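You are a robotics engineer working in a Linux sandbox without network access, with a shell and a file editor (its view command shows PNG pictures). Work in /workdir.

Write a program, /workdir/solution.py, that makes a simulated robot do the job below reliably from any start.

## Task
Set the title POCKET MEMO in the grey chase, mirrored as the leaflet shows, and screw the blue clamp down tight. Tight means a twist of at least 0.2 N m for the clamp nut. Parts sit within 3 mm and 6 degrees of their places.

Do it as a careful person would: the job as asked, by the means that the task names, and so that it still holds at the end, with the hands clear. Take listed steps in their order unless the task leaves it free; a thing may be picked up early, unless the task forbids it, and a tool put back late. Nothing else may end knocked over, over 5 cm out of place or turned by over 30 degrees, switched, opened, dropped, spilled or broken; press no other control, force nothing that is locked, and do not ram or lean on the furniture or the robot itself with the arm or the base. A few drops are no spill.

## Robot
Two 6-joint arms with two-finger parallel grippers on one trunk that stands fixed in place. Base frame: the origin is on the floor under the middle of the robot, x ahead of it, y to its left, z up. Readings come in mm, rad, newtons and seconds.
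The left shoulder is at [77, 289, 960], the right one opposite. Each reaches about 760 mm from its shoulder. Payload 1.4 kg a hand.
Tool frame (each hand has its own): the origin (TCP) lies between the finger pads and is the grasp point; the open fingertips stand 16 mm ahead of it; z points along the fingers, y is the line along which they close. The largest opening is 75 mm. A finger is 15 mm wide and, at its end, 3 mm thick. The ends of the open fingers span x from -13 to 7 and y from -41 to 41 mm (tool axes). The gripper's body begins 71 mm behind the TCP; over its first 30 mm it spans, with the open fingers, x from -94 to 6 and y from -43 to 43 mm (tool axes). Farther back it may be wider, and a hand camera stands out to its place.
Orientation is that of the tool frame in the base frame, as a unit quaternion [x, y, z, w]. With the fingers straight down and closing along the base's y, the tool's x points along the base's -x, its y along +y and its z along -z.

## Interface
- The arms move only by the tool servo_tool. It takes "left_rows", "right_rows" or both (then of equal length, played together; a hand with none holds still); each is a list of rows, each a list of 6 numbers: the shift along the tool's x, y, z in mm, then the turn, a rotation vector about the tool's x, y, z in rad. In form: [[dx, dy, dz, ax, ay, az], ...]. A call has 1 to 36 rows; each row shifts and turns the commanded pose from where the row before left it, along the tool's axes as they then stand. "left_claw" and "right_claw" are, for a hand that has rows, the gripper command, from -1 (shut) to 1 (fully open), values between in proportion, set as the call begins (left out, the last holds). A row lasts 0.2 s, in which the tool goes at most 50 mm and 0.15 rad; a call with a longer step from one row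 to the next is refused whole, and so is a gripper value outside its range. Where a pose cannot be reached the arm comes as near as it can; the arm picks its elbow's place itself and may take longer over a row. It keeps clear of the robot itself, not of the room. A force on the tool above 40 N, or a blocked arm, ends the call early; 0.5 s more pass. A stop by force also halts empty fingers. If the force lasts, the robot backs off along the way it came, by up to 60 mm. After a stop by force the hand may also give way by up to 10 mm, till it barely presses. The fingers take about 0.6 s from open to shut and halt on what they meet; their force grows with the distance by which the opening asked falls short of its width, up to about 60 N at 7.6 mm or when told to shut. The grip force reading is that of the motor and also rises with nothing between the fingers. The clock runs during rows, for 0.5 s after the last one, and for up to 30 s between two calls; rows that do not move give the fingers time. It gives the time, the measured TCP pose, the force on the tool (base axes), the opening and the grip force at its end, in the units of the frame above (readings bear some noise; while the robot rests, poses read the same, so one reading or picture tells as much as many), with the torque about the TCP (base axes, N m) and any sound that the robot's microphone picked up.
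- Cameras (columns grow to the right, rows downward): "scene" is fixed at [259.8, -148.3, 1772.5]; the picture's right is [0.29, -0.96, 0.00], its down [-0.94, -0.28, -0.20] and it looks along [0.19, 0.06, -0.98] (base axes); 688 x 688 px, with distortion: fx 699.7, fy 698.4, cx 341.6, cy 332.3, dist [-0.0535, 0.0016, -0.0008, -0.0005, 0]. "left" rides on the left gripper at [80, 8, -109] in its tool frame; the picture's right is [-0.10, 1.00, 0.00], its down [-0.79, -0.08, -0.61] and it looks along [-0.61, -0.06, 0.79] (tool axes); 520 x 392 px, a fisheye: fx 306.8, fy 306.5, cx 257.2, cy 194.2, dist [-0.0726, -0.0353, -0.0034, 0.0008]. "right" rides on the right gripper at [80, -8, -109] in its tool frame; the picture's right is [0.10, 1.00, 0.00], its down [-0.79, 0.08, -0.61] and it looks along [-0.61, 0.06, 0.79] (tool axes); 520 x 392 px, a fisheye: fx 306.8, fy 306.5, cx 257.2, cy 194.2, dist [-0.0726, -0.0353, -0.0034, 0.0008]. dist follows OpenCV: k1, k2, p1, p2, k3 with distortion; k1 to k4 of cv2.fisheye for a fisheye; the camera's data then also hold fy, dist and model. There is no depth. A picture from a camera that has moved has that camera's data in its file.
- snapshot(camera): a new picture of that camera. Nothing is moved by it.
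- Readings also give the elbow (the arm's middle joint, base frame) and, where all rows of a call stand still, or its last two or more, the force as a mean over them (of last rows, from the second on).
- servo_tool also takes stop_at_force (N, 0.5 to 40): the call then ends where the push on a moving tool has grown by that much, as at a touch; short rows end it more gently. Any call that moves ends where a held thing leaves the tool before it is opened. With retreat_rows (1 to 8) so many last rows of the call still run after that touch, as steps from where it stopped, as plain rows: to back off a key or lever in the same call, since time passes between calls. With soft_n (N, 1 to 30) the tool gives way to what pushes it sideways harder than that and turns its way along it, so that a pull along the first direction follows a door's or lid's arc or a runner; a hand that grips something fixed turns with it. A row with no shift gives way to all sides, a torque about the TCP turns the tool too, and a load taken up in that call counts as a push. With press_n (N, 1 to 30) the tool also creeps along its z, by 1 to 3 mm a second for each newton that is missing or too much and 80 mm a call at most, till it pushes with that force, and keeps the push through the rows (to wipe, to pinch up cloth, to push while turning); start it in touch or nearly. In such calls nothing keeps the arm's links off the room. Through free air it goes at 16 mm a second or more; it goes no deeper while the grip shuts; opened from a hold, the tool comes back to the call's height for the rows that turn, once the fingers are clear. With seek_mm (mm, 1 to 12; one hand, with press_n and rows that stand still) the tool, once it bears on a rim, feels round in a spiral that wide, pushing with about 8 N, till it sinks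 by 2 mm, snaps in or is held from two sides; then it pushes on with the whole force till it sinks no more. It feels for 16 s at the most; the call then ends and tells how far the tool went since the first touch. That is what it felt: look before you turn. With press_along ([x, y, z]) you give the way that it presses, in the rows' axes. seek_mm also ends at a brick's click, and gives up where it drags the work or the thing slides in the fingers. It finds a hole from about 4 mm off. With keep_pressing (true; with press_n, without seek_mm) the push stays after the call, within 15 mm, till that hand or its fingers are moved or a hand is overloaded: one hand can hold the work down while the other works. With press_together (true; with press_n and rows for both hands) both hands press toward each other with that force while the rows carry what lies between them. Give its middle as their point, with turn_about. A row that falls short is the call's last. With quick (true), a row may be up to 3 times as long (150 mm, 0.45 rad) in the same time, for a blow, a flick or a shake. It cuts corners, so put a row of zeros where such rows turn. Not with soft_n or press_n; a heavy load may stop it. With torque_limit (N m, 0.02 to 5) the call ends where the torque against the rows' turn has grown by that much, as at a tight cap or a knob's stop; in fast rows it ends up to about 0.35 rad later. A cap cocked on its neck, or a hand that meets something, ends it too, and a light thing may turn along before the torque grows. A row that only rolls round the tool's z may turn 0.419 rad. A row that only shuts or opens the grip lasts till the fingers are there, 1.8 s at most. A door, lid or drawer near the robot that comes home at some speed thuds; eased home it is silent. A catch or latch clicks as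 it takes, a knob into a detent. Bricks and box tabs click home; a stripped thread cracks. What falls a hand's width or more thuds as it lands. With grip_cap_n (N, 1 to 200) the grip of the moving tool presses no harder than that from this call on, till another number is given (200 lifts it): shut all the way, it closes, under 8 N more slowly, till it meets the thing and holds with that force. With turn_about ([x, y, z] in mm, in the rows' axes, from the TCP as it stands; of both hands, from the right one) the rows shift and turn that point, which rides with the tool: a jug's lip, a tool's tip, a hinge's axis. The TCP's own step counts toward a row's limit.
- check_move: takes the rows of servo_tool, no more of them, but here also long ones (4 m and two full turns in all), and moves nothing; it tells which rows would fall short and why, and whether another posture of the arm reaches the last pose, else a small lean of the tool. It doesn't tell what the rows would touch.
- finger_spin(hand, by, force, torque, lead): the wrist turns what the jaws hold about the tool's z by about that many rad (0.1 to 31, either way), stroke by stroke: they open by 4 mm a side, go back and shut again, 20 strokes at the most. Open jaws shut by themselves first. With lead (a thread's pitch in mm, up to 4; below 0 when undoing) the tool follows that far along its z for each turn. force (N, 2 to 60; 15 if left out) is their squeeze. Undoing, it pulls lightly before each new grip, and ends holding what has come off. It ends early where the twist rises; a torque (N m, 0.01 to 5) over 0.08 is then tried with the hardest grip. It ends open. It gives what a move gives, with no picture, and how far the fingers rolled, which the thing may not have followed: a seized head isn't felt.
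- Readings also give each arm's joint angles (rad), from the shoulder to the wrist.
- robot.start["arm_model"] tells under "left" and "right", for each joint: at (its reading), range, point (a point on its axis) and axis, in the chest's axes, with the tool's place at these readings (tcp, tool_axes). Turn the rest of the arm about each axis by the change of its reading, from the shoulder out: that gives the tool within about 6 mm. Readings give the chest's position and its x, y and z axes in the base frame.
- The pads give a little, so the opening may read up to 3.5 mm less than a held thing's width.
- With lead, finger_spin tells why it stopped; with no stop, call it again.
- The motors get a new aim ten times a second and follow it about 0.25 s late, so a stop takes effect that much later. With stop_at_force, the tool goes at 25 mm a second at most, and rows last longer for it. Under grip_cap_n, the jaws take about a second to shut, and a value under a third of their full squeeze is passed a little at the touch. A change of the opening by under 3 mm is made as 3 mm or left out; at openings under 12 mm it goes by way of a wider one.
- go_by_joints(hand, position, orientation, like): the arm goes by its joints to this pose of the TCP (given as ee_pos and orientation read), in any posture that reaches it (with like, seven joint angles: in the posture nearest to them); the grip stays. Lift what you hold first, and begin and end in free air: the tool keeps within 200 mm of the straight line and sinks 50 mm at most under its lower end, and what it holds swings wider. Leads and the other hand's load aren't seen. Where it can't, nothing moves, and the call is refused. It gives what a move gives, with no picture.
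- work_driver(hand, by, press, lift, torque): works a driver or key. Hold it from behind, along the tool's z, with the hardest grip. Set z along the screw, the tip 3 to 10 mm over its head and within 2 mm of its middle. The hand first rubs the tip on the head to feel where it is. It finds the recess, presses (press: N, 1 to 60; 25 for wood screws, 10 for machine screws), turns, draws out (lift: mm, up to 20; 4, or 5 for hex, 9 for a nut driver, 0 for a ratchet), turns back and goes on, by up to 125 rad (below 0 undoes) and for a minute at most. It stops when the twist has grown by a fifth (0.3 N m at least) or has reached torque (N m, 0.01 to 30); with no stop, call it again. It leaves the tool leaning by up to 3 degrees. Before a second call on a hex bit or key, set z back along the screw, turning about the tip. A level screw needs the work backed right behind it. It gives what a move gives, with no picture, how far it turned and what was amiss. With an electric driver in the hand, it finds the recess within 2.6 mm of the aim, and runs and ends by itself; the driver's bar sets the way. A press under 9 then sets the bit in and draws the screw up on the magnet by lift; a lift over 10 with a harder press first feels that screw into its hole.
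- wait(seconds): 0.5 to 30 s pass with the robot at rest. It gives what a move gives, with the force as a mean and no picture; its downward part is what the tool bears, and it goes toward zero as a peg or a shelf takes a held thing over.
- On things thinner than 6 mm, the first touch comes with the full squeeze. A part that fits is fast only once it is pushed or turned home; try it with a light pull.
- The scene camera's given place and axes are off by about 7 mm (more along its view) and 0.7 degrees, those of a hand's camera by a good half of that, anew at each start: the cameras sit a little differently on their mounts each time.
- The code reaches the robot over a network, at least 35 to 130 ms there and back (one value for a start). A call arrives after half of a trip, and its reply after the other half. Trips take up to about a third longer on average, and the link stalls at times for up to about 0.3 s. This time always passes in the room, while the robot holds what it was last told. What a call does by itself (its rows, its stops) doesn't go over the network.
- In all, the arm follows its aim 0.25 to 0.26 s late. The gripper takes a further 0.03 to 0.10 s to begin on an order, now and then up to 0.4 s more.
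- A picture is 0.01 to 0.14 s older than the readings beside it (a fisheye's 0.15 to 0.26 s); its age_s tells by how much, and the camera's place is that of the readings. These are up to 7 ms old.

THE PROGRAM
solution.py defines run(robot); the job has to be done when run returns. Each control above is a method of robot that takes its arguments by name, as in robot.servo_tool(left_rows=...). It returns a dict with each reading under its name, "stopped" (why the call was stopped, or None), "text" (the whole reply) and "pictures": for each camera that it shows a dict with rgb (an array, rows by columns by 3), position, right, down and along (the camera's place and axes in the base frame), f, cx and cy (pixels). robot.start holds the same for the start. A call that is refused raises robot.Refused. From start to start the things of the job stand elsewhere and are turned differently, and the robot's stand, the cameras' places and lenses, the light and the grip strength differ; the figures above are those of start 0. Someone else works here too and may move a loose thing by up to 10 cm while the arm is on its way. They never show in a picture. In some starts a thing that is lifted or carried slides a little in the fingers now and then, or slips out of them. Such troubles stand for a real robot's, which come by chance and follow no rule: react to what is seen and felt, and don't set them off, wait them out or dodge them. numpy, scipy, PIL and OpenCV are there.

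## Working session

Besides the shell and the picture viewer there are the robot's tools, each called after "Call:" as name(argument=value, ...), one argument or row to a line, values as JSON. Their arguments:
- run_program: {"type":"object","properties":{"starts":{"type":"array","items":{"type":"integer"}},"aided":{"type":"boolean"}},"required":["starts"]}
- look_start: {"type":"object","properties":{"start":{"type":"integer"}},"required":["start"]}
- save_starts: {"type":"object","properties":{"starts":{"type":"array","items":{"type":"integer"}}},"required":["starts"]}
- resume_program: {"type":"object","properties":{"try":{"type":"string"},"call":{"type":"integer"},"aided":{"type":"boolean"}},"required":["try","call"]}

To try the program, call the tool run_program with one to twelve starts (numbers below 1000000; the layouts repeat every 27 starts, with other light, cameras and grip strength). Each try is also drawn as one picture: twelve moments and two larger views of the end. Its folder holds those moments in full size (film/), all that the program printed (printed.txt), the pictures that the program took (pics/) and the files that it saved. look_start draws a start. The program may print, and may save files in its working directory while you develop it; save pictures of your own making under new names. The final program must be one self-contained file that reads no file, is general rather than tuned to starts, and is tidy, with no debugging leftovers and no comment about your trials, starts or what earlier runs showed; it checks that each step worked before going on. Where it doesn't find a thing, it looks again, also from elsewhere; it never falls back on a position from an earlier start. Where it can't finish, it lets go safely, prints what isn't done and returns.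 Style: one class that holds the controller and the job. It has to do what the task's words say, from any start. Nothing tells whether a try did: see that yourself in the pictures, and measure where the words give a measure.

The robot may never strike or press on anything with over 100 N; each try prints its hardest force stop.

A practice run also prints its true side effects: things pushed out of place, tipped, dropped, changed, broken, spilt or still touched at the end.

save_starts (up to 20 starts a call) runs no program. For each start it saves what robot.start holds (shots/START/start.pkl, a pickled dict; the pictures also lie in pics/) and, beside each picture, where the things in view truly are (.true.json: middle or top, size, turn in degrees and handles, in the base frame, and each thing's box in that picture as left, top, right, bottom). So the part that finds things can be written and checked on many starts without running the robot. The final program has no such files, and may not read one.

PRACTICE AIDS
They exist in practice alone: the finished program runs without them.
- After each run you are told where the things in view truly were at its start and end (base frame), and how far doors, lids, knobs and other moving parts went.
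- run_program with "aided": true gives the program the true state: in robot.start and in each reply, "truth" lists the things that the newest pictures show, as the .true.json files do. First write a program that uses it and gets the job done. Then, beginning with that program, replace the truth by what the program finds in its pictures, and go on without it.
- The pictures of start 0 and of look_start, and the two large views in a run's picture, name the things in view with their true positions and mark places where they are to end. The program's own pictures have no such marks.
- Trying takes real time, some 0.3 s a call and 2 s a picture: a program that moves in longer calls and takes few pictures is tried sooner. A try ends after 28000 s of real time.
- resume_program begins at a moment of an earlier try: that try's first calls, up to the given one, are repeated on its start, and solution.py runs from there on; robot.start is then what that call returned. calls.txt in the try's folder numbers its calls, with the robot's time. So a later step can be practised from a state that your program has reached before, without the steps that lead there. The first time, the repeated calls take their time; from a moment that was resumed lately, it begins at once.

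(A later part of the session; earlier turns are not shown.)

```bash
cd /workdir/dev; sed -n 520,830p p5.py
```

```text
            holds = self.holds(self.chase, heights)
            way = haul(holds, self.chase, sites(self.arms, self.ground, pieces), heights)
            if not way and self.seated():
                return
            way = way or tug(holds, self.chase, self.ground, pieces)
            require(way, "the chase can't be brought within reach")
            self.setter = min(self.arms, key=lambda arm: awkwardness(arm, way.end))
            if way.blockers:
                self.stage(way.blockers[0], footprint(way.end, CHASE[0], 22))
            else:
                self.move_chase(way)
        require(False, "the chase doesn't come to its place")

    def hoist(self, arm, tool):
        """Raises the chase until the tool is at this pose, and learns its weight by the arm's sag."""
        for _ in range(3):
            self.glide(arm, tool, pace=6)
            lack = tool[2, 3] - self.tool(arm)[2, 3]
            arm.load += lack / (self.sag(arm, arm.q) ** 2 @ STIFFNESS)
            require(7 < arm.load < 22, "the chase doesn't come up")
            if lack < 4:
                break

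    def move_chase(self, way):
        """Carries the chase, or draws it over the table with half of its weight in the hand."""
        arm, tools = way.grip.arm, shifted(way.tools, way.lift * Z)
        self.take(way.grip, self.chase)
        self.weigh(arm, WEIGHT['chase'] * (1 if way.lift else .5))
        if way.lift:
            self.hoist(arm, tools[0])
        self.play([(arm, self.commands(arm, paced(arm.hand, np.vstack([arm.q - arm.play, solve(arm, tools[1:])]), 18 if way.lift else 6)))])
        self.glide(arm, way.tools[-1], pace=5)
        self.leave(arm, 14, radians(7))

    # ------------------------------------------------------------ setting

    def fetch(self, kind):
        """Gets a part of this kind into the setter's hand, held for setting."""
        for _ in range(9):
            fitting = [thing for thing in self.things if thing.kind == kind and thing.seat is None]
            if not fitting and kind in GLYPHS:
                unread = [thing for thing in self.things if thing.kind == 'block']
                require(unread, f'no {kind} is in sight')
                self.identify(unread[0])
                continue
            require(fitting, f'no {kind} is in sight')
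            options = [(thing, *setting_grips(self.setter, thing, thing.pose[None], self.heights(thing), self.vain_grips))
                       for thing in fitting]
            thing, (tool,), (cost,) = min(options, key=lambda option: self.bother(option[0], option[2][0]))
            if kind == 'O' and thing.pose[2, 2] > .9 and not thing.nick and self.find_nick(thing):
                continue
            if cost > 1.6:
                self.stage(thing)
                continue
            width, carried = setting_width(kind), inv(setting_grip(kind))
            thing.pose = tool @ carried
            return self.pick(Record(arm=self.setter, tool=tool, opening=width + 16, width=width, carried=carried, pitch=0), thing)
        require(False, f"the {kind} doesn't come to hand")

    def bother(self, thing, cost):
        """How much work a part is likely to make; one that lies on the chase has to go anyway."""
        far = min(norm(thing.pose[:2, 3] - place[:2]) for place in SHOULDER.values())
        return min(cost, 3) + 2 * (abs(thing.pose[2, 2]) < .7) + far / 400 - 9 * over(self.chase, thing.pose[:3, 3])

    def peek(self, point, yaws):
        """A near view of a point, looking along one of the yaws as nearly as an arm can; None if none gets there."""
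        yaw, turn, pitch, height = grid(yaws, span(1.6, .2), radians(np.arange(0, 41, 10)), [35, 50]).reshape(-1, 4).T
        R = tool_axes(yaw + turn, pitch)
        tools = frame(R, point + R @ (-15, 0, 0) + height[:, None] * Z)
        rooms = room(self.heights(), shifted(tools, -8 * Z), hand_points(75, 75))
        costs = [unease(leeway(solve(arm, tools)), rooms) + 2 * turn ** 2 + 3 * (pitch - .4) ** 2 + height / 50 for arm in self.arms]
        arm, best = np.unravel_index(np.argmin(costs), np.shape(costs))
        if not np.isfinite(costs[arm][best]):
            return None
        self.travel(self.arms[arm], tools[best], 75)
        return self.look(self.arms[arm])

    def identify(self, thing):
        """Reads the letter on a block that doesn't stand upright, or else turns the block up."""
        letters = [letter for letter in GLYPHS if sum(other.kind == letter for other in self.things) < STOCK[letter]]
        for _ in range(2):
            face = thing.pose[:3, 2]
            view = self.peek(thing.pose[:3, 3], [heading(-face)])
            if not view:
                break
            named = name_block([view], self.track(view, thing), around(self.things, thing.pose), letters)
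            thing.kind, thing.pose = named.kind, named.pose
            if named.kind != 'block':
                return
            if face @ thing.pose[:3, 2] > 0 or abs(face[2]) > .7:
                break
        self.stage(thing)

    def find_nick(self, thing):
        """Tells which way round a standing O is, from the groove in one of its sides."""
        for swerve in (0, .4, -.4):
            view = self.peek(thing.pose[:3, 3], heading(thing.pose[:3, 1]) + swerve + np.array([0, pi]))
            if not view:
                return False
            self.track(view, thing)
            side = np.sign(carry(inv(thing.pose), view.pose[:3, 3])[1])
            thing.nick += side * np.clip((.1 - nick_depth(view, thing.pose, side)) / .1, -1.5, 1.5)
            if abs(thing.nick) >= 1:
                break
        thing.pose, thing.nick = thing.pose @ frame(ROLLS[0 if thing.nick > 0 else 2]), 1
        return True

    def sight(self, arm):
        """Sees the part in the hand and the chase in one picture, and returns the part's pose in the chase."""
        view = self.look(arm)
        self.check_grip(view)
        hide(view, arm.held)
        self.track(view, self.chase, 5, radians(2))
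        return inv(self.chase.pose) @ arm.held.pose

    def steer(self, arm, *places, pace=5, early=1, free=False):
        """Takes the part in the hand through these places in the chase, and tells what it lacks to the last."""
        self.glide(arm, *(self.chase.pose @ frame(p=place) @ inv(arm.carried) for place in places), pace=pace, early=early, free=free)
        return places[-1] - (inv(self.chase.pose) @ self.tool(arm) @ arm.carried)[:3, 3]

    def hover(self, arm, place, tolerance):
        """Brings the part in the hand over a place in the chase."""
        above = np.add(place, 32 * Z)
        tool = self.chase.pose @ frame(p=above) @ inv(arm.carried)
        if norm(between(self.tool(arm), tool)[:3]) > 15:
            self.travel(arm, tool)
        for _ in range(4):
            miss = between(self.sight(arm), frame(p=above))
            if norm(miss[:2]) < tolerance and abs(miss[5]) < .07:
                return
            self.steer(arm, above, pace=9, free=True)
        require(False, f"the {arm.held.kind} doesn't come over the chase")

    def bring(self, arm, kind, place):
        """Gets a block over a place in the chase, and takes it anew if it has slid down in the fingers."""
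        for tries_left in (2, 1, 0):
            self.fetch(kind)
            self.hover(arm, place, 6)
            if arm.carried[2, 3] - SHAPES[kind].high[2] < FINGER[0, 2] - 4.5 or not tries_left:
                return
            self.put_aside(arm, arm.grip.tool)

    def slide_in(self, arm, kind, home):
        """Lowers a block before its slot's mouth, leans it on the outer rail and slides it home along that."""
        outward, mouth = np.sign(home[1]) * Y, np.array([MOUTH - WIDTH[kind] / 2, home[1], home[2] + 4])
        self.bring(arm, kind, mouth - 4 * outward)
        for lean in (3.5, 5, 2.5):
            require(self.steer(arm, mouth - 4 * outward, pace=7, early=3)[2] > -6, f'the {kind} stands on something')
            lack = self.steer(arm, mouth + lean * outward, mouth + lean * outward + 18 * X, pace=4)[0]
            if lack < 7 or self.sight(arm)[0, 3] > mouth[0] + 8:
                break
            self.steer(arm, mouth - 4 * outward + 25 * Z)
            self.sight(arm)
        else:
            require(False, f"the {kind} doesn't go into its slot")
        self.steer(arm, home + 3 * X + 2 * Z)
        self.press(arm, carry(self.chase.pose, home), 5 * self.chase.pose[:3, 0])
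        self.steer(arm, home + X)

    def thread(self, arm):
        """Puts the hole of the held part over the stud; the clamp comes down a little clear of the rows."""
        hole = HOLES[arm.held.kind]
        wanted = self.stud - hole + 3 * Z - 2 * X * (arm.held.kind == 'clamp')
        for attempt in range(9):
            self.hover(arm, wanted, 6)
            self.steer(arm, wanted, pace=7, early=3, free=True)
            miss = self.sight(arm)[:3, 3] - wanted
            if norm(miss[:2]) < 1.6 + .3 * attempt:
                self.call('servo_tool', **{arm.hand + '_rows': [[0] * 6] * 2}, press_n=4, seek_mm=5)
                self.resync()
                miss = carry(self.sight(arm), hole) - self.stud
                if norm(miss[:2]) < 3 and miss[2] < -2:
                    return
            self.lift(arm, 30)
        require(False, f"the {arm.held.kind} doesn't go over the stud")

    def fill(self, kind, seat):
        """Sets a part in its seat, unless one has come to stand there, and sees that it stays."""
        arm = self.setter
        for thing in self.things[1:]:
            if thing.seat is None and over(self.chase, thing.pose[:3, 3]):
                if thing.kind == kind and sits(thing, self.chase.pose @ seat):
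                    return self.note_seat(thing)
                while thing.kind != kind and over(self.chase, thing.pose[:3, 3]):
                    self.stage(thing)
        if kind in HOLES:
            self.fetch(kind)
            self.thread(arm)
            self.steer(arm, seat[:3, 3] + (4 if kind == 'nut' else -2) * Z, pace=3)
        else:
            self.slide_in(arm, kind, seat[:3, 3])
        self.release(arm, 8)
        self.confirm(self.last_held, shifted(seat, THREAD * Z * (kind == 'nut')))

    def on_stud(self, rolls, tips):
        """Tool poses about the stud, with the fingertips at these heights in the chase."""
        return on_stud(self.setter, carry(self.chase.pose, self.stud * (1, 1, 0)) + np.multiply.outer(tips, Z), rolls)

    def twist(self, arm, roll, tips, pace):
        """Rolls the hand about the stud and returns the torque that it meets."""
        start = between(self.on_stud(0, 0), self.tool(arm))[[5, 2]]
        shares = np.r_[ramped(abs(roll - start[0]) / pace), 1]
        path = solve(arm, self.on_stud(*(start + np.outer(shares, (roll, tips) - start)).T))
        return self.play([(arm, self.commands(arm, path))], torque_limit=.6)[arm.hand + '_torque'][2]

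    def grip_nut(self, arm, force):
        self.set_fingers(arm, 0, force)
        require(abs(arm.opening - 2 * NUT_RADIUS) < 3, 'the fingers have missed the nut')

    def screw_down(self, seat):
        """Runs the nut down in strokes, with a grip so light that it slips at the end, then tightens it."""
        arm, nut = self.setter, next(thing for thing in self.seated() if thing.kind == 'nut')
        self.travel(arm, shifted(self.on_stud(STROKE_END, KNURL), HOVER * Z), 40)
        self.confirm(nut, nut.seat)
        self.glide(arm, self.on_stud(STROKE_END, KNURL), early=3)
        for stroke in range(24):
            self.anchor(arm)
            self.track(self.look(arm), self.chase, 4, radians(3))
            self.grip_nut(arm, LIGHT_GRIP)
            self.twist(arm, -STROKE_END + .5 * (stroke > 7), KNURL - 1.5, .11)
            tight = (stroke > 7 or arm.opening < NUT_RADIUS) and self.tighten(arm)
            self.set_fingers(arm, 40)
            if tight:
                self.lift(arm, HOVER)
                self.confirm(nut, seat)
                return require(nut.seat[2, 3] < seat[2, 3] + 3, 'the nut has stuck on its way down')
            self.twist(arm, STROKE_END, KNURL, .13)
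        require(False, "the nut doesn't get tight")

    def tighten(self, arm):
        """Turns the nut a little farther with the full grip, and tells whether it has got tight."""
        if arm.opening < NUT_RADIUS:
            self.set_fingers(arm, 40)
            self.twist(arm, .5 - STROKE_END, KNURL - 1.5, .13)
        self.grip_nut(arm, 200)
        torques = []
        for roll in np.linspace(.42, 0, 7) - STROKE_END:
            torques.append(self.twist(arm, roll, KNURL - 1.5, .04))
            if min(torques[-2:]) > TIGHT and len(torques) > 1:
                return True
        return False

    def confirm(self, thing, seat):
        """Sees that a part stands in its seat, and notes how."""
        view = self.look(self.setter)
        self.track(view, self.chase, 5, radians(2))
        thing.seat, thing.pose = seat, self.chase.pose @ seat
        try:
            self.track(view, thing, 4, radians(5), .25)
            require(sits(thing, self.chase.pose @ seat), f'the {thing.kind} is not in its seat')
        except RuntimeError:
            thing.seat = None
            raise
        self.note_seat(thing)

    # ------------------------------------------------------------ the job

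    def recover(self):
        """Puts down what the hands still hold and draws them up."""
        self.resync()
        for arm in self.arms:
            if arm.held and arm.opening < arm.width - 5:
                arm.held, arm.load = None, 0
            if arm.held is self.chase is not None:
                self.glide(arm, shifted(self.tool(arm), (TABLE + FLOOR - (self.tool(arm) @ arm.carried)[2, 3]) * Z), pace=5)
                self.release(arm)
            if self.tool(arm)[2, 3] < TABLE + 70:
                if not arm.held:
                    self.set_fingers(arm, arm.opening + 8)
                self.glide(arm, shifted(self.tool(arm), (max(25 - clearance(arm.q), 0), 0, HOVER)), free=False)
            if arm.held:
                self.put_aside(arm, arm.grip.tool)

    def work(self):
        """Does the job; after any trouble it frees the hands, finds all anew and goes on from what is done."""
        order = list(seats())
        for _ in range(ATTEMPTS):
            try:
                self.recover()
                self.survey()
                self.site_chase()
                for kind, seat in order[len(self.seated()):]:
                    self.fill(kind, seat)
                self.screw_down(order[-1][1])
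                print('The title is set and the clamp is tight.')
                break
            except Exception as trouble:
                print('Looking again:', trouble)
        else:
            print('Not done:', ', '.join([f'setting the {kind}' for kind, _ in order[len(self.seated()):]] + ['tightening the nut']))
        self.withdraw()

    def withdraw(self):
        """Leaves the hands empty and clear of the work."""
        for _ in range(3):
            try:
                self.recover()
                return self.park(self.arms)
            except Exception as trouble:
                print('The hands are not clear yet:', trouble)


def run(robot):
    Typesetter(robot).work()
```

```bash
cd /workdir/dev; cat p3.py
```

```text
# ---------------------------------------------------------------- mapping the table

GREY = np.array([.17, .18])    # the chase's hue as against the table's
PALE = np.array([.34, .94])    # away from both table and wood: brass lies below zero, steel above
LEAFLET_RISE = 2.5


def hue(rgb):
    """Red and blue against green, whatever the brightness."""
    logs = np.log(np.float32(rgb) + 10)
    return logs[..., ::2] - logs[..., 1:2]


def yellowness(rgb):
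    return hue(rgb) @ (1, -1)


def table_hue(views):
    hues = []
    for view in views:
        picture, detail = (image[::6, ::6] for image in from_above(view, TABLE))
        hues.append(hue(picture)[(detail > .7) & (picture[..., 1] < 245)])
    hues = np.concatenate(hues)
    return np.median(hues[hues[:, 0] <= np.median(hues[:, 0])], 0)


def overview(views):
    """The table from above: its hues, how much yellower or bluer than table and boards it is, and what was seen."""
    sums, weights = np.zeros((2,) + CELLS + (3,)), np.full((2,) + CELLS + (1,), 1e-9)
    for view in views:
        for i, (height, power) in enumerate(((4, 6), (12, 2))):
            picture, detail = from_above(view, TABLE + height)
            weight = detail[..., None] ** power * np.where(picture[..., 1:2] < 250, 1, .05)
            sums[i] += np.dstack([hue(picture) - view.arm.green, picture[..., 1]]) * weight
            weights[i] += weight
    low, raised = np.float32(sums / weights)
    low = cv2.GaussianBlur(low, (0, 0), 1)
    hues = np.where(glare(low[..., :2], low[..., 2])[..., None], 0, low[..., :2])
    return hues, np.float32(raised[..., :2] @ PALE), weights[0, ..., 0] > .2 ** 6


def glare(hues, brightness):
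    """Where the table's green fades into white without an edge between."""
    plain = (brightness > 190) & (cv2.morphologyEx(brightness, cv2.MORPH_GRADIENT, disc(5)) < 14) & (norm(hues, axis=2) < .26)
    return ndimage.binary_propagation(plain & (norm(hues, axis=2) < .08), mask=plain)


def disc(radius):
    return cv2.getStructuringElement(cv2.MORPH_ELLIPSE, (2 * radius + 1,) * 2)


def footprint(pose, box, margin=0):
    """Mask of the map's cells under a box."""
    points = carry(pose, corners(np.add(box, [[-margin], [margin]])))[:, :2] - CORNER
    return cv2.fillConvexPoly(np.zeros(CELLS, np.uint8), cv2.convexHull(np.int32(points[:, ::-1] * 16)), 1, shift=4) > 0


def covered(things, margin):
    return np.any([footprint(thing.pose, SHAPES[thing.kind].bounds, margin) for thing in things], 0)


def rectangles(mask, size, count, period=pi):
    """Where rectangles of this size best fill the mask and stand free of it."""
    small = cv2.resize(np.float32(mask), None, fx=.5, fy=.5, interpolation=cv2.INTER_AREA)
    yaws, scores = np.arange(0, period, radians(2)), []
    for yaw in yaws:
        beyond = (abs(grid(span(130, 2), span(130, 2)) @ about(Z, yaw)[:2, :2]) - np.divide(size, 2)).max(-1)
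        inner, ring = np.clip(.5 - beyond / 2, 0, 1), np.clip(np.minimum(beyond, 10 - beyond) / 2 + .5, 0, 1)
        scores.append(cv2.filter2D(small, -1, np.float32(inner / inner.sum() - ring / ring.sum()), borderType=cv2.BORDER_REPLICATE))
    best, yaw = np.max(scores, 0), yaws[np.argmax(scores, 0)]
    return [frame(about(Z, yaw[tuple(cell)]), [*(CORNER + 2 * cell + .5), TABLE]) for cell in peaks(best, 61, .5, count)]


def hulls(mask):
    """The mask's patches with their dents filled, those that nearly touch as one."""
    filled = np.zeros(CELLS, np.uint8)
    for contour in cv2.findContours(cv2.dilate(np.uint8(mask), disc(6)), cv2.RETR_EXTERNAL, cv2.CHAIN_APPROX_SIMPLE)[0]:
        filled |= cv2.erode(cv2.fillConvexPoly(0 * filled, cv2.convexHull(contour), 1), disc(6))
    return filled


def chart(hues, seen, boards, parts):
    """What stays on the table: the level that things stand on, the height to clear, and where it is bare."""
    level, height, known = BOARD * covered(boards, -1), np.zeros(CELLS), covered(boards, 4) | covered(parts, 10)
    for board in boards:
        for box in BOARDS:
            height[footprint(board.pose, box)] = box[1, 2]
    green = (norm(hues, axis=2) < .17) & seen
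    table = np.zeros(CELLS, np.uint8)
    cv2.fillConvexPoly(table, cv2.convexHull(cv2.findNonZero(cv2.morphologyEx(np.uint8(green), cv2.MORPH_OPEN, disc(20)))), 1)
    bulk = cv2.morphologyEx(np.uint8(~green & ~known & seen), cv2.MORPH_OPEN, np.ones((25, 25))) & table
    faint = (norm(hues, axis=2) > .145) & ~known & seen & cv2.erode(table, disc(8)) & cv2.dilate(bulk, np.ones((101, 101)))
    foreign = hulls(ndimage.binary_propagation(bulk, mask=faint)) & ~covered(boards, 4) & ~covered(parts, 2)
    depth = cv2.distanceTransform(foreign, cv2.DIST_L2, 5)
    height = np.maximum(height, foreign * np.clip(depth * 2, 19, 50))
    count, labels, boxes, _ = cv2.connectedComponentsWithStats(foreign)
    for label in range(1, count):
        if boxes[label, cv2.CC_STAT_TOP] > CELLS[0] * .7 and boxes[label, cv2.CC_STAT_WIDTH] > 250:
            behind = np.maximum.accumulate(labels == label, 0)
            height[behind] = np.cumsum(behind, 0)[behind] * LEAFLET_RISE
    bare = cv2.morphologyEx(np.uint8(green | known), cv2.MORPH_CLOSE, disc(22)) & table & (height == 0)
    clutter = hulls(bulk) & ~known
    return Record(chase=parts[0], level=level, height=height, bare=bare > 0, clutter=clutter,
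                  open=cv2.dilate(table & ~clutter, disc(4)) > 0)


def lookup(image, points):
    """A map's values under points, the last row standing for all that lies beyond."""
    cells = np.clip(np.rint(points[..., :2] - CORNER), 0, np.subtract(CELLS, 1)).astype(int)
    return image[cells[..., 0], cells[..., 1]]


# ---------------------------------------------------------------- finding the parts

RESTS = rot(pi / 2 * np.array([0 * X, X, Y]))    # a block upright, on its front, on its side
LEANS = about(Z, np.arange(6) * pi / 3) @ about(X, radians(27))
STOCK = dict(P=1, O=2, C=1, K=1, E=2, T=1, M=2, R=1, F=1, spacer=2, nut=1)
ROLLS = about(Z, pi / 2 * np.arange(4))


def in_sight(views, point, count):
    """So many of the views, the nearest of those that show the point and what is round it."""
    near = point + 9 * np.vstack([np.eye(3), -np.eye(3)])
    showing = [view for view in views if len(views) <= count or clear(view, project(view, near)).all()]
    return sorted(showing, key=lambda view: norm(view.pose[:3, 3] - point))[:count]


def level_shifts(reach, heights=(0,), step=1.2):
    return grid(span(reach, step), span(reach, step), heights).reshape(-1, 3)


def sidelong_shifts(view, point, reach):
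    """Shifts that move a resting part all about a point of one picture, each the likeliest that does so."""
    ray = point - view.pose[:3, 3]
    shifts = grid(span(reach, .9), span(reach, .9)).reshape(-1, 2) @ np.linalg.svd(ray[None])[2][1:]
    shifts -= np.outer(shifts @ (ray * (1, 1, 6)) / (ray ** 2 @ (1, 1, 6)), ray)
    return shifts[abs(shifts[:, 2]) < 4.5]


def leans(pose):
    return abs(pose[2, :3]).max() < .985


def search(views, kind, pose, shifts, turn, others=()):
    """Finds a part that lies off this pose by one of the shifts and is turned by up to turn."""
    model, axis = SHAPES[kind], pose[:3, abs(pose[2, :3]).argmax()]
    turns = span(turn, min(radians(10), 2.4 / norm(model.high[:2])))
    support, count = sweep(views, kind, pose, turns, shifts, others, 1 + min(len(model.points) // 200, 3), axis)
    merit = support / np.sqrt(count + 20) * (1 - np.minimum(abs(turns), .2) * (turn < .5))[:, None]
    turn, shift = np.unravel_index(merit.argmax(), merit.shape)
    spread = loose(2, 2, 8, 5) if leans(pose) else loose(2, 1, .7, 4)
    fit = refine(views, kind, nudged(pose, np.r_[shifts[shift], turns[turn] * axis]), spread, others)
    if kind != 'chase':
        return fit
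    steps = span(shifts.max() + 2, .4)    # the long rails say nothing of the place along them; the ends do
    shifts = np.outer(steps + (inv(fit.pose) @ pose)[0, 3], fit.pose[:3, 0])
    merit = (sweep(views, 'ends', fit.pose, [0], shifts, others)[0] + 2) * np.exp(-(steps / steps[0]) ** 2 / 2)
    return refine(views, kind, shifted(fit.pose, shifts[merit.argmax()]), loose(1, 1, .7, 1), others)


def over(chase, points, boxes=CHASE):
    """Whether the points lie over these boxes of the chase."""
    local = carry(inv(chase.pose), points)[..., None, :2]
    return ((local > boxes[:, 0, :2]) & (local < boxes[:, 1, :2])).all(-1).any(-1)


def levels_near(ground, places):
    """The heights above the table at which something may rest about each of these places."""
    near = places[..., None, :] + level_shifts(4, step=4)
    return np.where(over(ground.chase, near), FLOOR + RAIL * over(ground.chase, near, CHASE[1:]), lookup(ground.level, near))


def search_ground(views, kind, R, place, ground, reach, turn, others=()):
    """Finds a part that rests in this attitude on the table, a board or the chase."""
    pose, shifts = rested(kind, frame(R, [*place[:2], 0]), [TABLE]), level_shifts(reach)
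    shifts = np.unique((shifts[:, None] + levels_near(ground, pose[:3, 3] + shifts)[..., None] * Z).reshape(-1, 3), axis=0)
    return search(in_sight(views, pose[:3, 3] + shifts.min(0) * Z, 5), kind, pose, shifts, turn, others)


def facing(view, pose, point, normal):
    """How many pixels fall on a mm of a face, across the way that it is foreshortened."""
    eye = carry(inv(pose), view.pose[:3, 3]) - point
    return view.focal[0] * (eye @ normal) / (eye @ eye)


def read_face(views, pose):
    """Scores for each letter and quarter turn on the top end of a block, and the evidence that this is not its plain foot."""
    scores, total, evidence = np.zeros((len(GLYPHS), 4)), 0, 0
    points = BANK.points + grid(span(1.4, .7), span(1.4, .7), [TYPE_HEIGHT / 2]).reshape(-1, 1, 3)
    middle = grid(span(5, 1), span(5, 1), [TYPE_HEIGHT / 2 - RELIEF]).reshape(-1, 3)
    for view in views:
        detail, pixels = facing(view, pose, Z * TYPE_HEIGHT / 2, Z), project(view, points, pose)
        shown = clear(view, project(view, middle, pose)) & in_the_open(view, carry(pose, middle), 1.5)
        if detail < .35 or shown.mean() < .05:
            continue
        colours = sample(view.rgb, project(view, middle[shown], pose))
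        plain = yellowness(colours).mean() > .66 or np.percentile(colours[:, 0], 15) > 215
        contrast = min(colours[:, 0].std() / (colours[:, 0].mean() + 1) / .13, 1) * (not plain)
        evidence += detail ** 2 * shown.mean() * (-1 if plain else contrast > .8)
        if shown.mean() > .6 and clear(view, pixels).mean() > .9:
            red, _, blue = np.float32(sample(view.rgb, pixels)).transpose(2, 0, 1)
            match = glyph_match(np.vstack([red, red - blue]))[0].max(0) * contrast
            scores += detail ** 2 * ndimage.maximum_filter1d(match, 3, mode='wrap')[:, ::len(BANK.yaws) // 4]
            total += detail ** 2
    return scores / (total + .15), evidence


def name_block(views, fit, others=(), letters=GLYPHS):
    """Tells from its ends which of the letters a block is and fits it again as that, or else tells only its foot."""
    ends = [fit.pose, fit.pose @ frame(about(X, pi), -RELIEF * Z)]
    scores, evidence = map(np.array, zip(*[read_face(views, end) for end in ends]))
    scores[:, [letter not in letters for letter in GLYPHS]] = 0
    end, letter, roll = np.unravel_index(scores.argmax(), scores.shape)
    if scores.max() < .52:
        return Record(**{**vars(fit), 'kind': 'block', 'pose': ends[evidence.argmax()]})
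    letter = list(GLYPHS)[letter]
    fits = [refine(views, letter, ends[end] @ frame(ROLLS[roll]), loose(2, 2, .7, 4), others)
            for roll in ((0, 1) if letter == 'O' else (roll,))]
    return max(fits, key=lambda fit: fit.score)


def nick_depth(view, pose, side):
    """How much darker and greyer than beside it the line is where this side of a block may have its nick."""
    points = grid(span(4, 1), [side * DEPTH / 2], NICK + span(3.5, .5))[:, 0]
    colours = sample(view.rgb, project(view, points, pose)).mean(0)
    profile = np.log(colours[:, 0] + 10) + yellowness(colours)
    return (np.minimum(profile[:-8], profile[8:]) - profile[4:-4]).max()


def find_boards(views, hues):
    """The two best fits among the patches that are yellower than the table, which bright light may bleach."""
    places, boards = [], []
    for least in (.35, .2, .1, .05):
        found = rectangles(hues @ (1, -1) > least, (158, 158), 3, pi / 2)
        places += [place for place in found if all(apart(place, other) > 4 for other in places)]
    fits = [search(in_sight(views, place[:3, 3], 7), 'board', place @ frame(R), level_shifts(4), radians(3))
            for place in places for R in ROLLS[:2]]
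    for fit in sorted(fits, key=lambda fit: -fit.score):
        if all(apart(fit.pose, board.pose) > 150 for board in boards):
            boards.append(fit)
    return boards[:2]


def find_chase(views, hues, closing):
    """The best fit among the grey patches, with gaps in them closed that parts of this half width leave."""
    grey = cv2.morphologyEx(np.uint8(norm(hues - GREY, axis=2) < .12), cv2.MORPH_CLOSE, disc(closing))
    fits = []
    for place in rectangles(grey, CHASE[0, 1, :2] * 2, 5):
        showing = in_sight(views, place[:3, 3], 4)
        tries = [search(showing, 'chase', place @ frame(R, (along, 0, FLOOR)), level_shifts(5, (-2, 0)), radians(3))
                 for R in ROLLS[::2] for along in (-12, 0, 12)]
        fits.append(max(tries, key=lambda fit: fit.score + sweep(showing, 'ends', fit.pose, [0], Z[None] * 0)[0].item() / 1000))
    return max(fits, key=lambda fit: fit.score, default=None)


def find_clamp(views, hues, ground, places):
    blue = cv2.GaussianBlur(np.float32(hues @ (-1, 1) > .18), (0, 0), 25)
    fits = [search_ground(views, 'clamp', np.eye(3), place, ground, 16, pi) for place in [*places, *(CORNER + peaks(blue, 81, .12, 4))]]
    return max(fits, key=lambda fit: fit.score, default=None)


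def paleness(fit):
    """How pale the part's top looks in each view of a fit."""
    R, half = fit.pose[:3, :3], SHAPES[fit.kind].high
    upward = np.round(R[2]) * half
    points = upward + grid(*[(-.6, 0, .6)] * 3).reshape(-1, 3) * (half - abs(upward))
    hues = [hue(sample(mark.view.rgb, project(mark.view, points, fit.pose))) - mark.view.arm.green for mark in fit.marks]
    return np.reshape(hues, (-1, 2)) @ PALE


def specks(image):
    """What stands out of an image and is short in every direction."""
    image = cv2.GaussianBlur(image, (0, 0), 2)
    ends = np.rint(about(Z, np.arange(12) * pi / 12)[:, :2, 0] * 27).astype(int)
    lines = [cv2.line(np.zeros((55, 55), np.uint8), 27 - end, 27 + end, 1) for end in ends]
    return cv2.GaussianBlur(image - np.max([cv2.morphologyEx(image, cv2.MORPH_OPEN, line) for line in lines], 0), (0, 0), 3)


def brass_fits(views, place, lean, ground, known):
    """A block on each of its faces and the nut, fitted about the place, with a premium on a letter that is read."""
    fits = [search_ground(views, 'block', lean @ R, place, ground, 8, pi / 2, known) for R in RESTS]
    fits = [name_block(in_sight(views, fit.pose[:3, 3], 5), fit, known) for fit in fits]
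    fits += [search_ground(views, 'nut', lean @ R, place, ground, 10, turn, known) for R, turn in zip(RESTS, (0, pi / 2))]
    for fit in fits:
        fit.score += .2 * (fit.kind in GLYPHS)
    return fits


def steel_fits(views, place, lean, ground, known):
    """The same for a spacer, with a premium on its pale top."""
    fits = [search_ground(views, 'spacer', lean @ R, place, ground, 11, pi / 2, known) for R in RESTS]
    for fit in fits:
        fit.score += .6 * np.mean(abs(paleness(fit) - .16) < .1) - .4 if fit.marks else 0
    return fits


def find_pieces(views, odd, ground, known):
    """Fits wherever the colour tells of a piece; a strong speck that no level piece explains may be a leaning one."""
    found = []
    for sign, fitter, faint, strong, most in ((-1, brass_fits, .04, .2, 22), (1, steel_fits, .02, .08, 10)):
        signs = specks(sign * odd) * (ground.open & ~covered(known, 4))
        for cell in peaks(signs, 13, faint, most):
            fits = fitter(views, CORNER + cell, np.eye(3), ground, known)
            if max(fit.score for fit in fits) < .5 and signs[tuple(cell)] > .6 * strong and abs(CORNER + cell)[1] < 450:
                fits += [fit for lean in LEANS for fit in fitter(views, CORNER + cell, lean, ground, known)]
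            for fit in fits:
                cluttered = lookup(ground.clutter, fit.pose[:3, 3] + level_shifts(5, step=5))
                fit.score += .2 * min(lookup(signs, fit.pose[:3, 3]) / strong, 1) - .05 * leans(fit.pose) - .5 * cluttered.mean()
            found += fits
    return found


def find_strays(views, kind, ground, known):
    """Fits of a block, a spacer or the nut all over the chase, level or leaning, each judged view by view."""
    found, kind = [], kind if kind in ('nut', 'spacer') else 'block'
    for place in carry(ground.chase.pose, grid(span(70, 20), span(20, 20), [0]).reshape(-1, 3)):
        for lean, R in product([np.eye(3), *LEANS], RESTS[:1 if kind == 'nut' else 3]):
            fit = search_ground(views, kind, lean @ R, place, ground, 11, pi / 2 * (kind != 'nut'), known)
            if fit.score > .3:
                singles = [refine([view], kind, fit.pose, loose(1, .5, .7, 1), known) for view in views]
                score = sum(single.score * single.count for single in singles) / (sum(single.count for single in singles) + 20)
                fit = name_block(views, fit, known) if kind == 'block' else fit
                fit.score = score + .1 - .05 * leans(fit.pose)
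                found.append(fit)
    return found


def take_stock(fits, there, phantoms):
    """The likeliest fits that agree with the parts that the job has, beside those that are there."""
    def doubt(fit):
        vain = sum(kind == fit.kind and apart(pose, fit.pose) < 8 for kind, pose in phantoms)
        return max(abs(fit.pose[1, 3]) - 450, 0) / 250 + .15 * vain - fit.score

    things = list(there)
    for fit in sorted(fits, key=doubt):
        kinds = [thing.kind for thing in things] + [fit.kind]
        type_count = sum(kind in GLYPHS or kind == 'block' for kind in kinds)
        if (fit.score > (.4 if fit.kind == 'nut' else .52) and kinds.count(fit.kind) <= STOCK.get(fit.kind, 12) and type_count <= 12
                and all(apart(fit.pose, thing.pose) > 11 for thing in things if thing.kind not in HANDLES)):
            things.append(part(fit))
    return things


def part(fit):
    return Record(kind=fit.kind, pose=fit.pose, seat=None, nick=getattr(fit, 'nick', 0), known=False)
```

```bash
cd /workdir/dev; cat a.py e.py e2.py ts.py mkdrops.py x6.py
```

```text
from ts import *
PIN=STUD*(1,1,0)+[[-3,-3,0],[3,3,16]]
def silhouette(view,pose,box,m=0):
    outer=project(view,corners(np.add(box,[[-m],[m]])),pose)
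    return cv2.fillConvexPoly(np.zeros(view.free.shape,np.uint8),cv2.convexHull(np.int32(outer.round())),1)
def cues(view,chase):
    floor=grid(np.arange(-78,-25,4),span(30,4),[0]).reshape(-1,3)
    grey=np.median(sample(view.rgb,project(view,floor,chase.pose)),0)
    m=view.free*silhouette(view,chase.pose,[[-83,-36,0],[82,36,0]])*(1-silhouette(view,chase.pose,PIN,2))
    yellow=np.clip((yellowness(view.rgb)-yellowness(grey))/.3-.5,0,1)*m
    pale=np.log((np.float32(view.rgb[...,2])+10)/(grey[2]+10))*m
    pale=np.clip(specks(np.float32(pale))/.3,0,1)*m
    return cv2.GaussianBlur(np.float32(np.dstack([yellow,pale])),(0,0),6)
P=grid(span(80,2),span(34,2),np.arange(4,31,2)).reshape(-1,3)
for i,d in enumerate(D):
    prep(d)
    if len(d.truth)>2: continue
    C=np.array([sample(cues(v,d.chase),project(v,P[:,None],d.chase.pose)[:,0].reshape(81,-1,2)).reshape(-1,2) for v in d.near])
    S=(C.mean(0)+C.min(0))/2
    print(i,d.name[-3:],len(d.near),[(t[0].replace('letter ','').replace('type ','')[:3],t[1].round().astype(int).tolist()) for t in d.truth],' | '.join('%.2f %s'%(S[:,k].max(),P[S[:,k].argmax()].astype(int).tolist()) for k in (0,1)))
exec(open('a.py').read().split('for i,d in enumerate(D)')[0])
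import time
part_=int(sys.argv[1]);out=[]
for i,d in enumerate(D):
    if len(d.truth)!=1 or i%2!=part_ or i in(2,3,17,18,45,46,51,53,63,64): continue
    prep(d);name,tp,tilt=d.truth[0]
    kind='nut' if 'nut' in name else 'spacer' if 'spacer' in name else 'block'
    CU=[cues(v,d.chase) for v in d.near]
    C=np.array([sample(c,project(v,P[:,None],d.chase.pose)[:,0].reshape(81,-1,2)).reshape(-1,2) for v,c in zip(d.near,CU)])
    S=((C.mean(0)+C.min(0))/2)[:,int(kind=='spacer')]
    w=np.maximum(S-.8*S.max(),0);p=w@P/w.sum();place=carry(d.chase.pose,p)
    g=Record(chase=d.chase,level=np.zeros(CELLS));known=[d.chase]+d.seated;t0=time.time();H=[]
    for mode,views in (('A',d.near),('B',d.near[:1])):
      for li,lean in enumerate([np.eye(3),*LEANS]):
        for R in RESTS[:2 if kind=='nut' else 3]:
            f=search_ground(views,kind,lean@R,place,g,7,pi/2,known)
            singles=[search([v],kind,f.pose,sidelong_shifts(v,f.pose[:3,3],2.5),0,known) for v in d.near]
            H.append((mode,li,inv(d.chase.pose)@f.pose,f.score,[(s.score,s.count,norm(between(s.pose,f.pose)[:3])) for s in singles]))
    out.append((i,kind,tp,tilt,p,H));print(i,'%.0f'%(time.time()-t0),end='; ',flush=True)
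pickle.dump(out,open('h%d.pkl'%part_,'wb'))
from rv import *
O=sorted(pickle.load(open('h0.pkl','rb'))+pickle.load(open('h1.pkl','rb')),key=lambda o:o[0])
def sc(h,pen):
    return sum(s*c for s,c,_ in h[4])/(sum(c for _,c,_ in h[4])+20)-pen*leans(h[2])
for modes in ('A','B','AB'):
  for pen in (0,.03,.06,.1):
    bad=[]
    for i,kind,tp,tilt,p,H in O:
        h=max([h for h in H if h[0] in modes],key=lambda h:sc(h,pen));t=np.degrees(np.arccos(abs(h[2][2,2])));tt=min(tilt,180-tilt)
        if norm(h[2][:3,3]-tp)>5 or abs(t-tt)>15: bad.append('%d%s t%d>%d e%.0f'%(i,kind[0],tt,t,norm(h[2][:3,3]-tp)))
    print(modes,pen,len(bad),'/',len(O),bad)
print([(i,(p-tp).round().astype(int).tolist()) for i,kind,tp,tilt,p,H in O])
from rv import *
D=pickle.load(open('drops.pkl','rb'))
def prep(d):
    model_chase(d.seated)
    for v in d.near:
        v.tone=toned(v.rgb);v.free=np.float32(v.free)
        for t in d.seated: hide(v,t)
    return d
"""collects near views of the chase with truth into drops.pkl"""
from rv import *
D=[]
def add(R,name,pics,kind):
    near=[R.view(n) for n in pics];things=near[-1].things;chase=things[0];seated=[t for t in things if t.seat is not None];model_chase(seated)
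    tc=[t for v in near for t in v.truth if t['name']=='type chase'];Tc=frame(about(Z,radians(tc[0]['yaw'])),[*tc[0]['centre'][:2],754]) if tc else chase.pose
    truth={(t['name'],tuple(t['centre'])):t for v in near for t in v.truth if 'centre' in t and t['name'].split()[0] in('letter','type','clamp') and 'chase' not in t['name']}.values()
    truth=[(t['name'],carry(inv(Tc),np.array(t['centre'],float)),t['tilt']) for t in truth]
    truth=[t for t in truth if abs(t[1][0])<85 and abs(t[1][1])<38 and all(norm(t[1]-s.seat[:3,3])>5 for s in seated)]
    for view in near:
        view.ground=None
        fit = search([view], 'chase', chase.pose, sidelong_shifts(view, chase.pose[:3, 3], 6), radians(2))
        view.pose = chase.pose @ inv(fit.pose) @ view.pose
        view.field=view.tone=view.things=view.truth=None;view.free=np.uint8(view.free)
    D.append(Record(name=name,pic=pics[-1],kind=kind,near=near,chase=chase,seated=seated,truth=truth))
for d in sorted(glob.glob('/workdir/runs/034_*')):
    R=Run(d)
    for l in R.log:
        if l[0]=='drop': add(R,d[-12:],range(l[1]-l[3]+1,l[1]+1),l[2])
for name,i,kind in (('033_start185',1,'spacer'),('033_start171',1,'E'),('033_start171',2,'M'),('033_start173',1,'E'),('033_start173',3,'spacer'),('032_start22',1,'C'),('032_start22',3,'spacer'),('032_start20',2,'O'),('032_start20',3,'spacer'),('031_start17',1,'K')):
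    R=Run(name)
    try: n=R.surveys[i][1]-24;add(R,name,range(n-2,n+1),kind)
    except Exception as e: print(name,i,e)
pickle.dump(D,open('drops.pkl','wb'));print(len(D))

def DEV(me):
    rng = np.random.default_rng(int(abs(me.robot.start['left_ee_pos'][0] * 10 + me.robot.start['right_ee_pos'][1] * 70)))
    order, k = list(seats()), rng.integers(1, 10)
    for _ in range(5):
        try:
            me.recover(); me.survey(); me.site_chase()
            for kind, seat in order[len(me.seated()):k]: me.fill(kind, seat)
            break
        except RuntimeError as e: say('PRINT', e)
    arm = me.setter
    rest = [kind for kind, _ in order[k:12]]
    kinds = ['spacer', next(x for x in rest if x != 'spacer'), 'nut', 'spacer'] + [x for x in rest if x != 'spacer'][1:3]
    for kind in kinds:
        try:
            me.fetch(kind)
            thing = arm.held
            side = 1 if k < 6 else -1
            place = np.array([rng.uniform(-25, 12), side * rng.uniform(-2, 26), 14])
            me.hover(arm, place, 10)
            me.set_fingers(arm, 40); arm.held, arm.load = None, 0
            me.things = [t for t in me.things if t is not thing]
            near = me.inspect()
            truth = [t for t in ST.truth if 'centre' in t and over(me.chase, np.array(t['centre'])) and 'chase' not in t['name']]
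            truth = [t for t in truth if all(norm(np.array(t['centre']) - s.pose[:3, 3]) > 5 for s in me.seated())]
            LOG.append(('drop', ST.pic, kind, len(near), truth))
            say('DROP', kind, place, [(t['name'], carry(inv(me.chase.pose), np.array(t['centre'], float)).round(), t['tilt']) for t in truth])
            truth = [t for t in truth if all(norm(np.array(t['centre']) - s.pose[:3, 3]) > 5 for s in me.things)]
            if not truth: continue
            name = truth[0]['name']
            for again in range(3):
                c = np.array(min([t for t in ST.truth if t['name'] == name], key=lambda t: norm(np.array(t['centre']) - truth[0]['centre']))['centre'], float)
                base = kind if kind in ('nut', 'spacer') else 'block'
                fits = []
                for lean, R in product([np.eye(3), *LEANS], RESTS[:1 if kind == 'nut' else 3]):
                    f = _search(near[:1], base, frame(lean @ R, c), sidelong_shifts(near[0], c, 3), pi / 2 * (kind != 'nut'), me.seated())
                    singles = [_search([v], base, f.pose, sidelong_shifts(v, c, 2.5), 0, me.seated()) for v in near]
                    f.score = sum(s.score * s.count for s in singles) / (sum(s.count for s in singles) + 20) - .03 * leans(f.pose)
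                    fits.append(f)
                f = max(fits, key=lambda f: f.score)
                say('STRAY', base, '%.2f' % f.score, (inv(me.chase.pose) @ f.pose)[:3, 3], f.pose[2, :3])
                thing = part(f); me.things.append(thing)
                try:
                    me.stage(thing); say('STAGED'); break
                except RuntimeError as e:
                    say('PRINT', e); me.recover()
                    me.things = [t for t in me.things if t is not thing]
                    near = me.inspect()
                    truth = [t for t in ST.truth if t['name'] == name and over(me.chase, np.array(t['centre'])) and all(norm(np.array(t['centre']) - s.pose[:3, 3]) > 5 for s in me.things)]
                    LOG.append(('drop', ST.pic, kind, len(near), truth))
                    say('NOW', [(t['name'], carry(inv(me.chase.pose), np.array(t['centre'], float)).round(), t['tilt']) for t in truth])
                    if not truth: break
        except RuntimeError as e:
            say('PRINT', e); me.recover()
wrap('rake', before=lambda s, t: t.kind)
```

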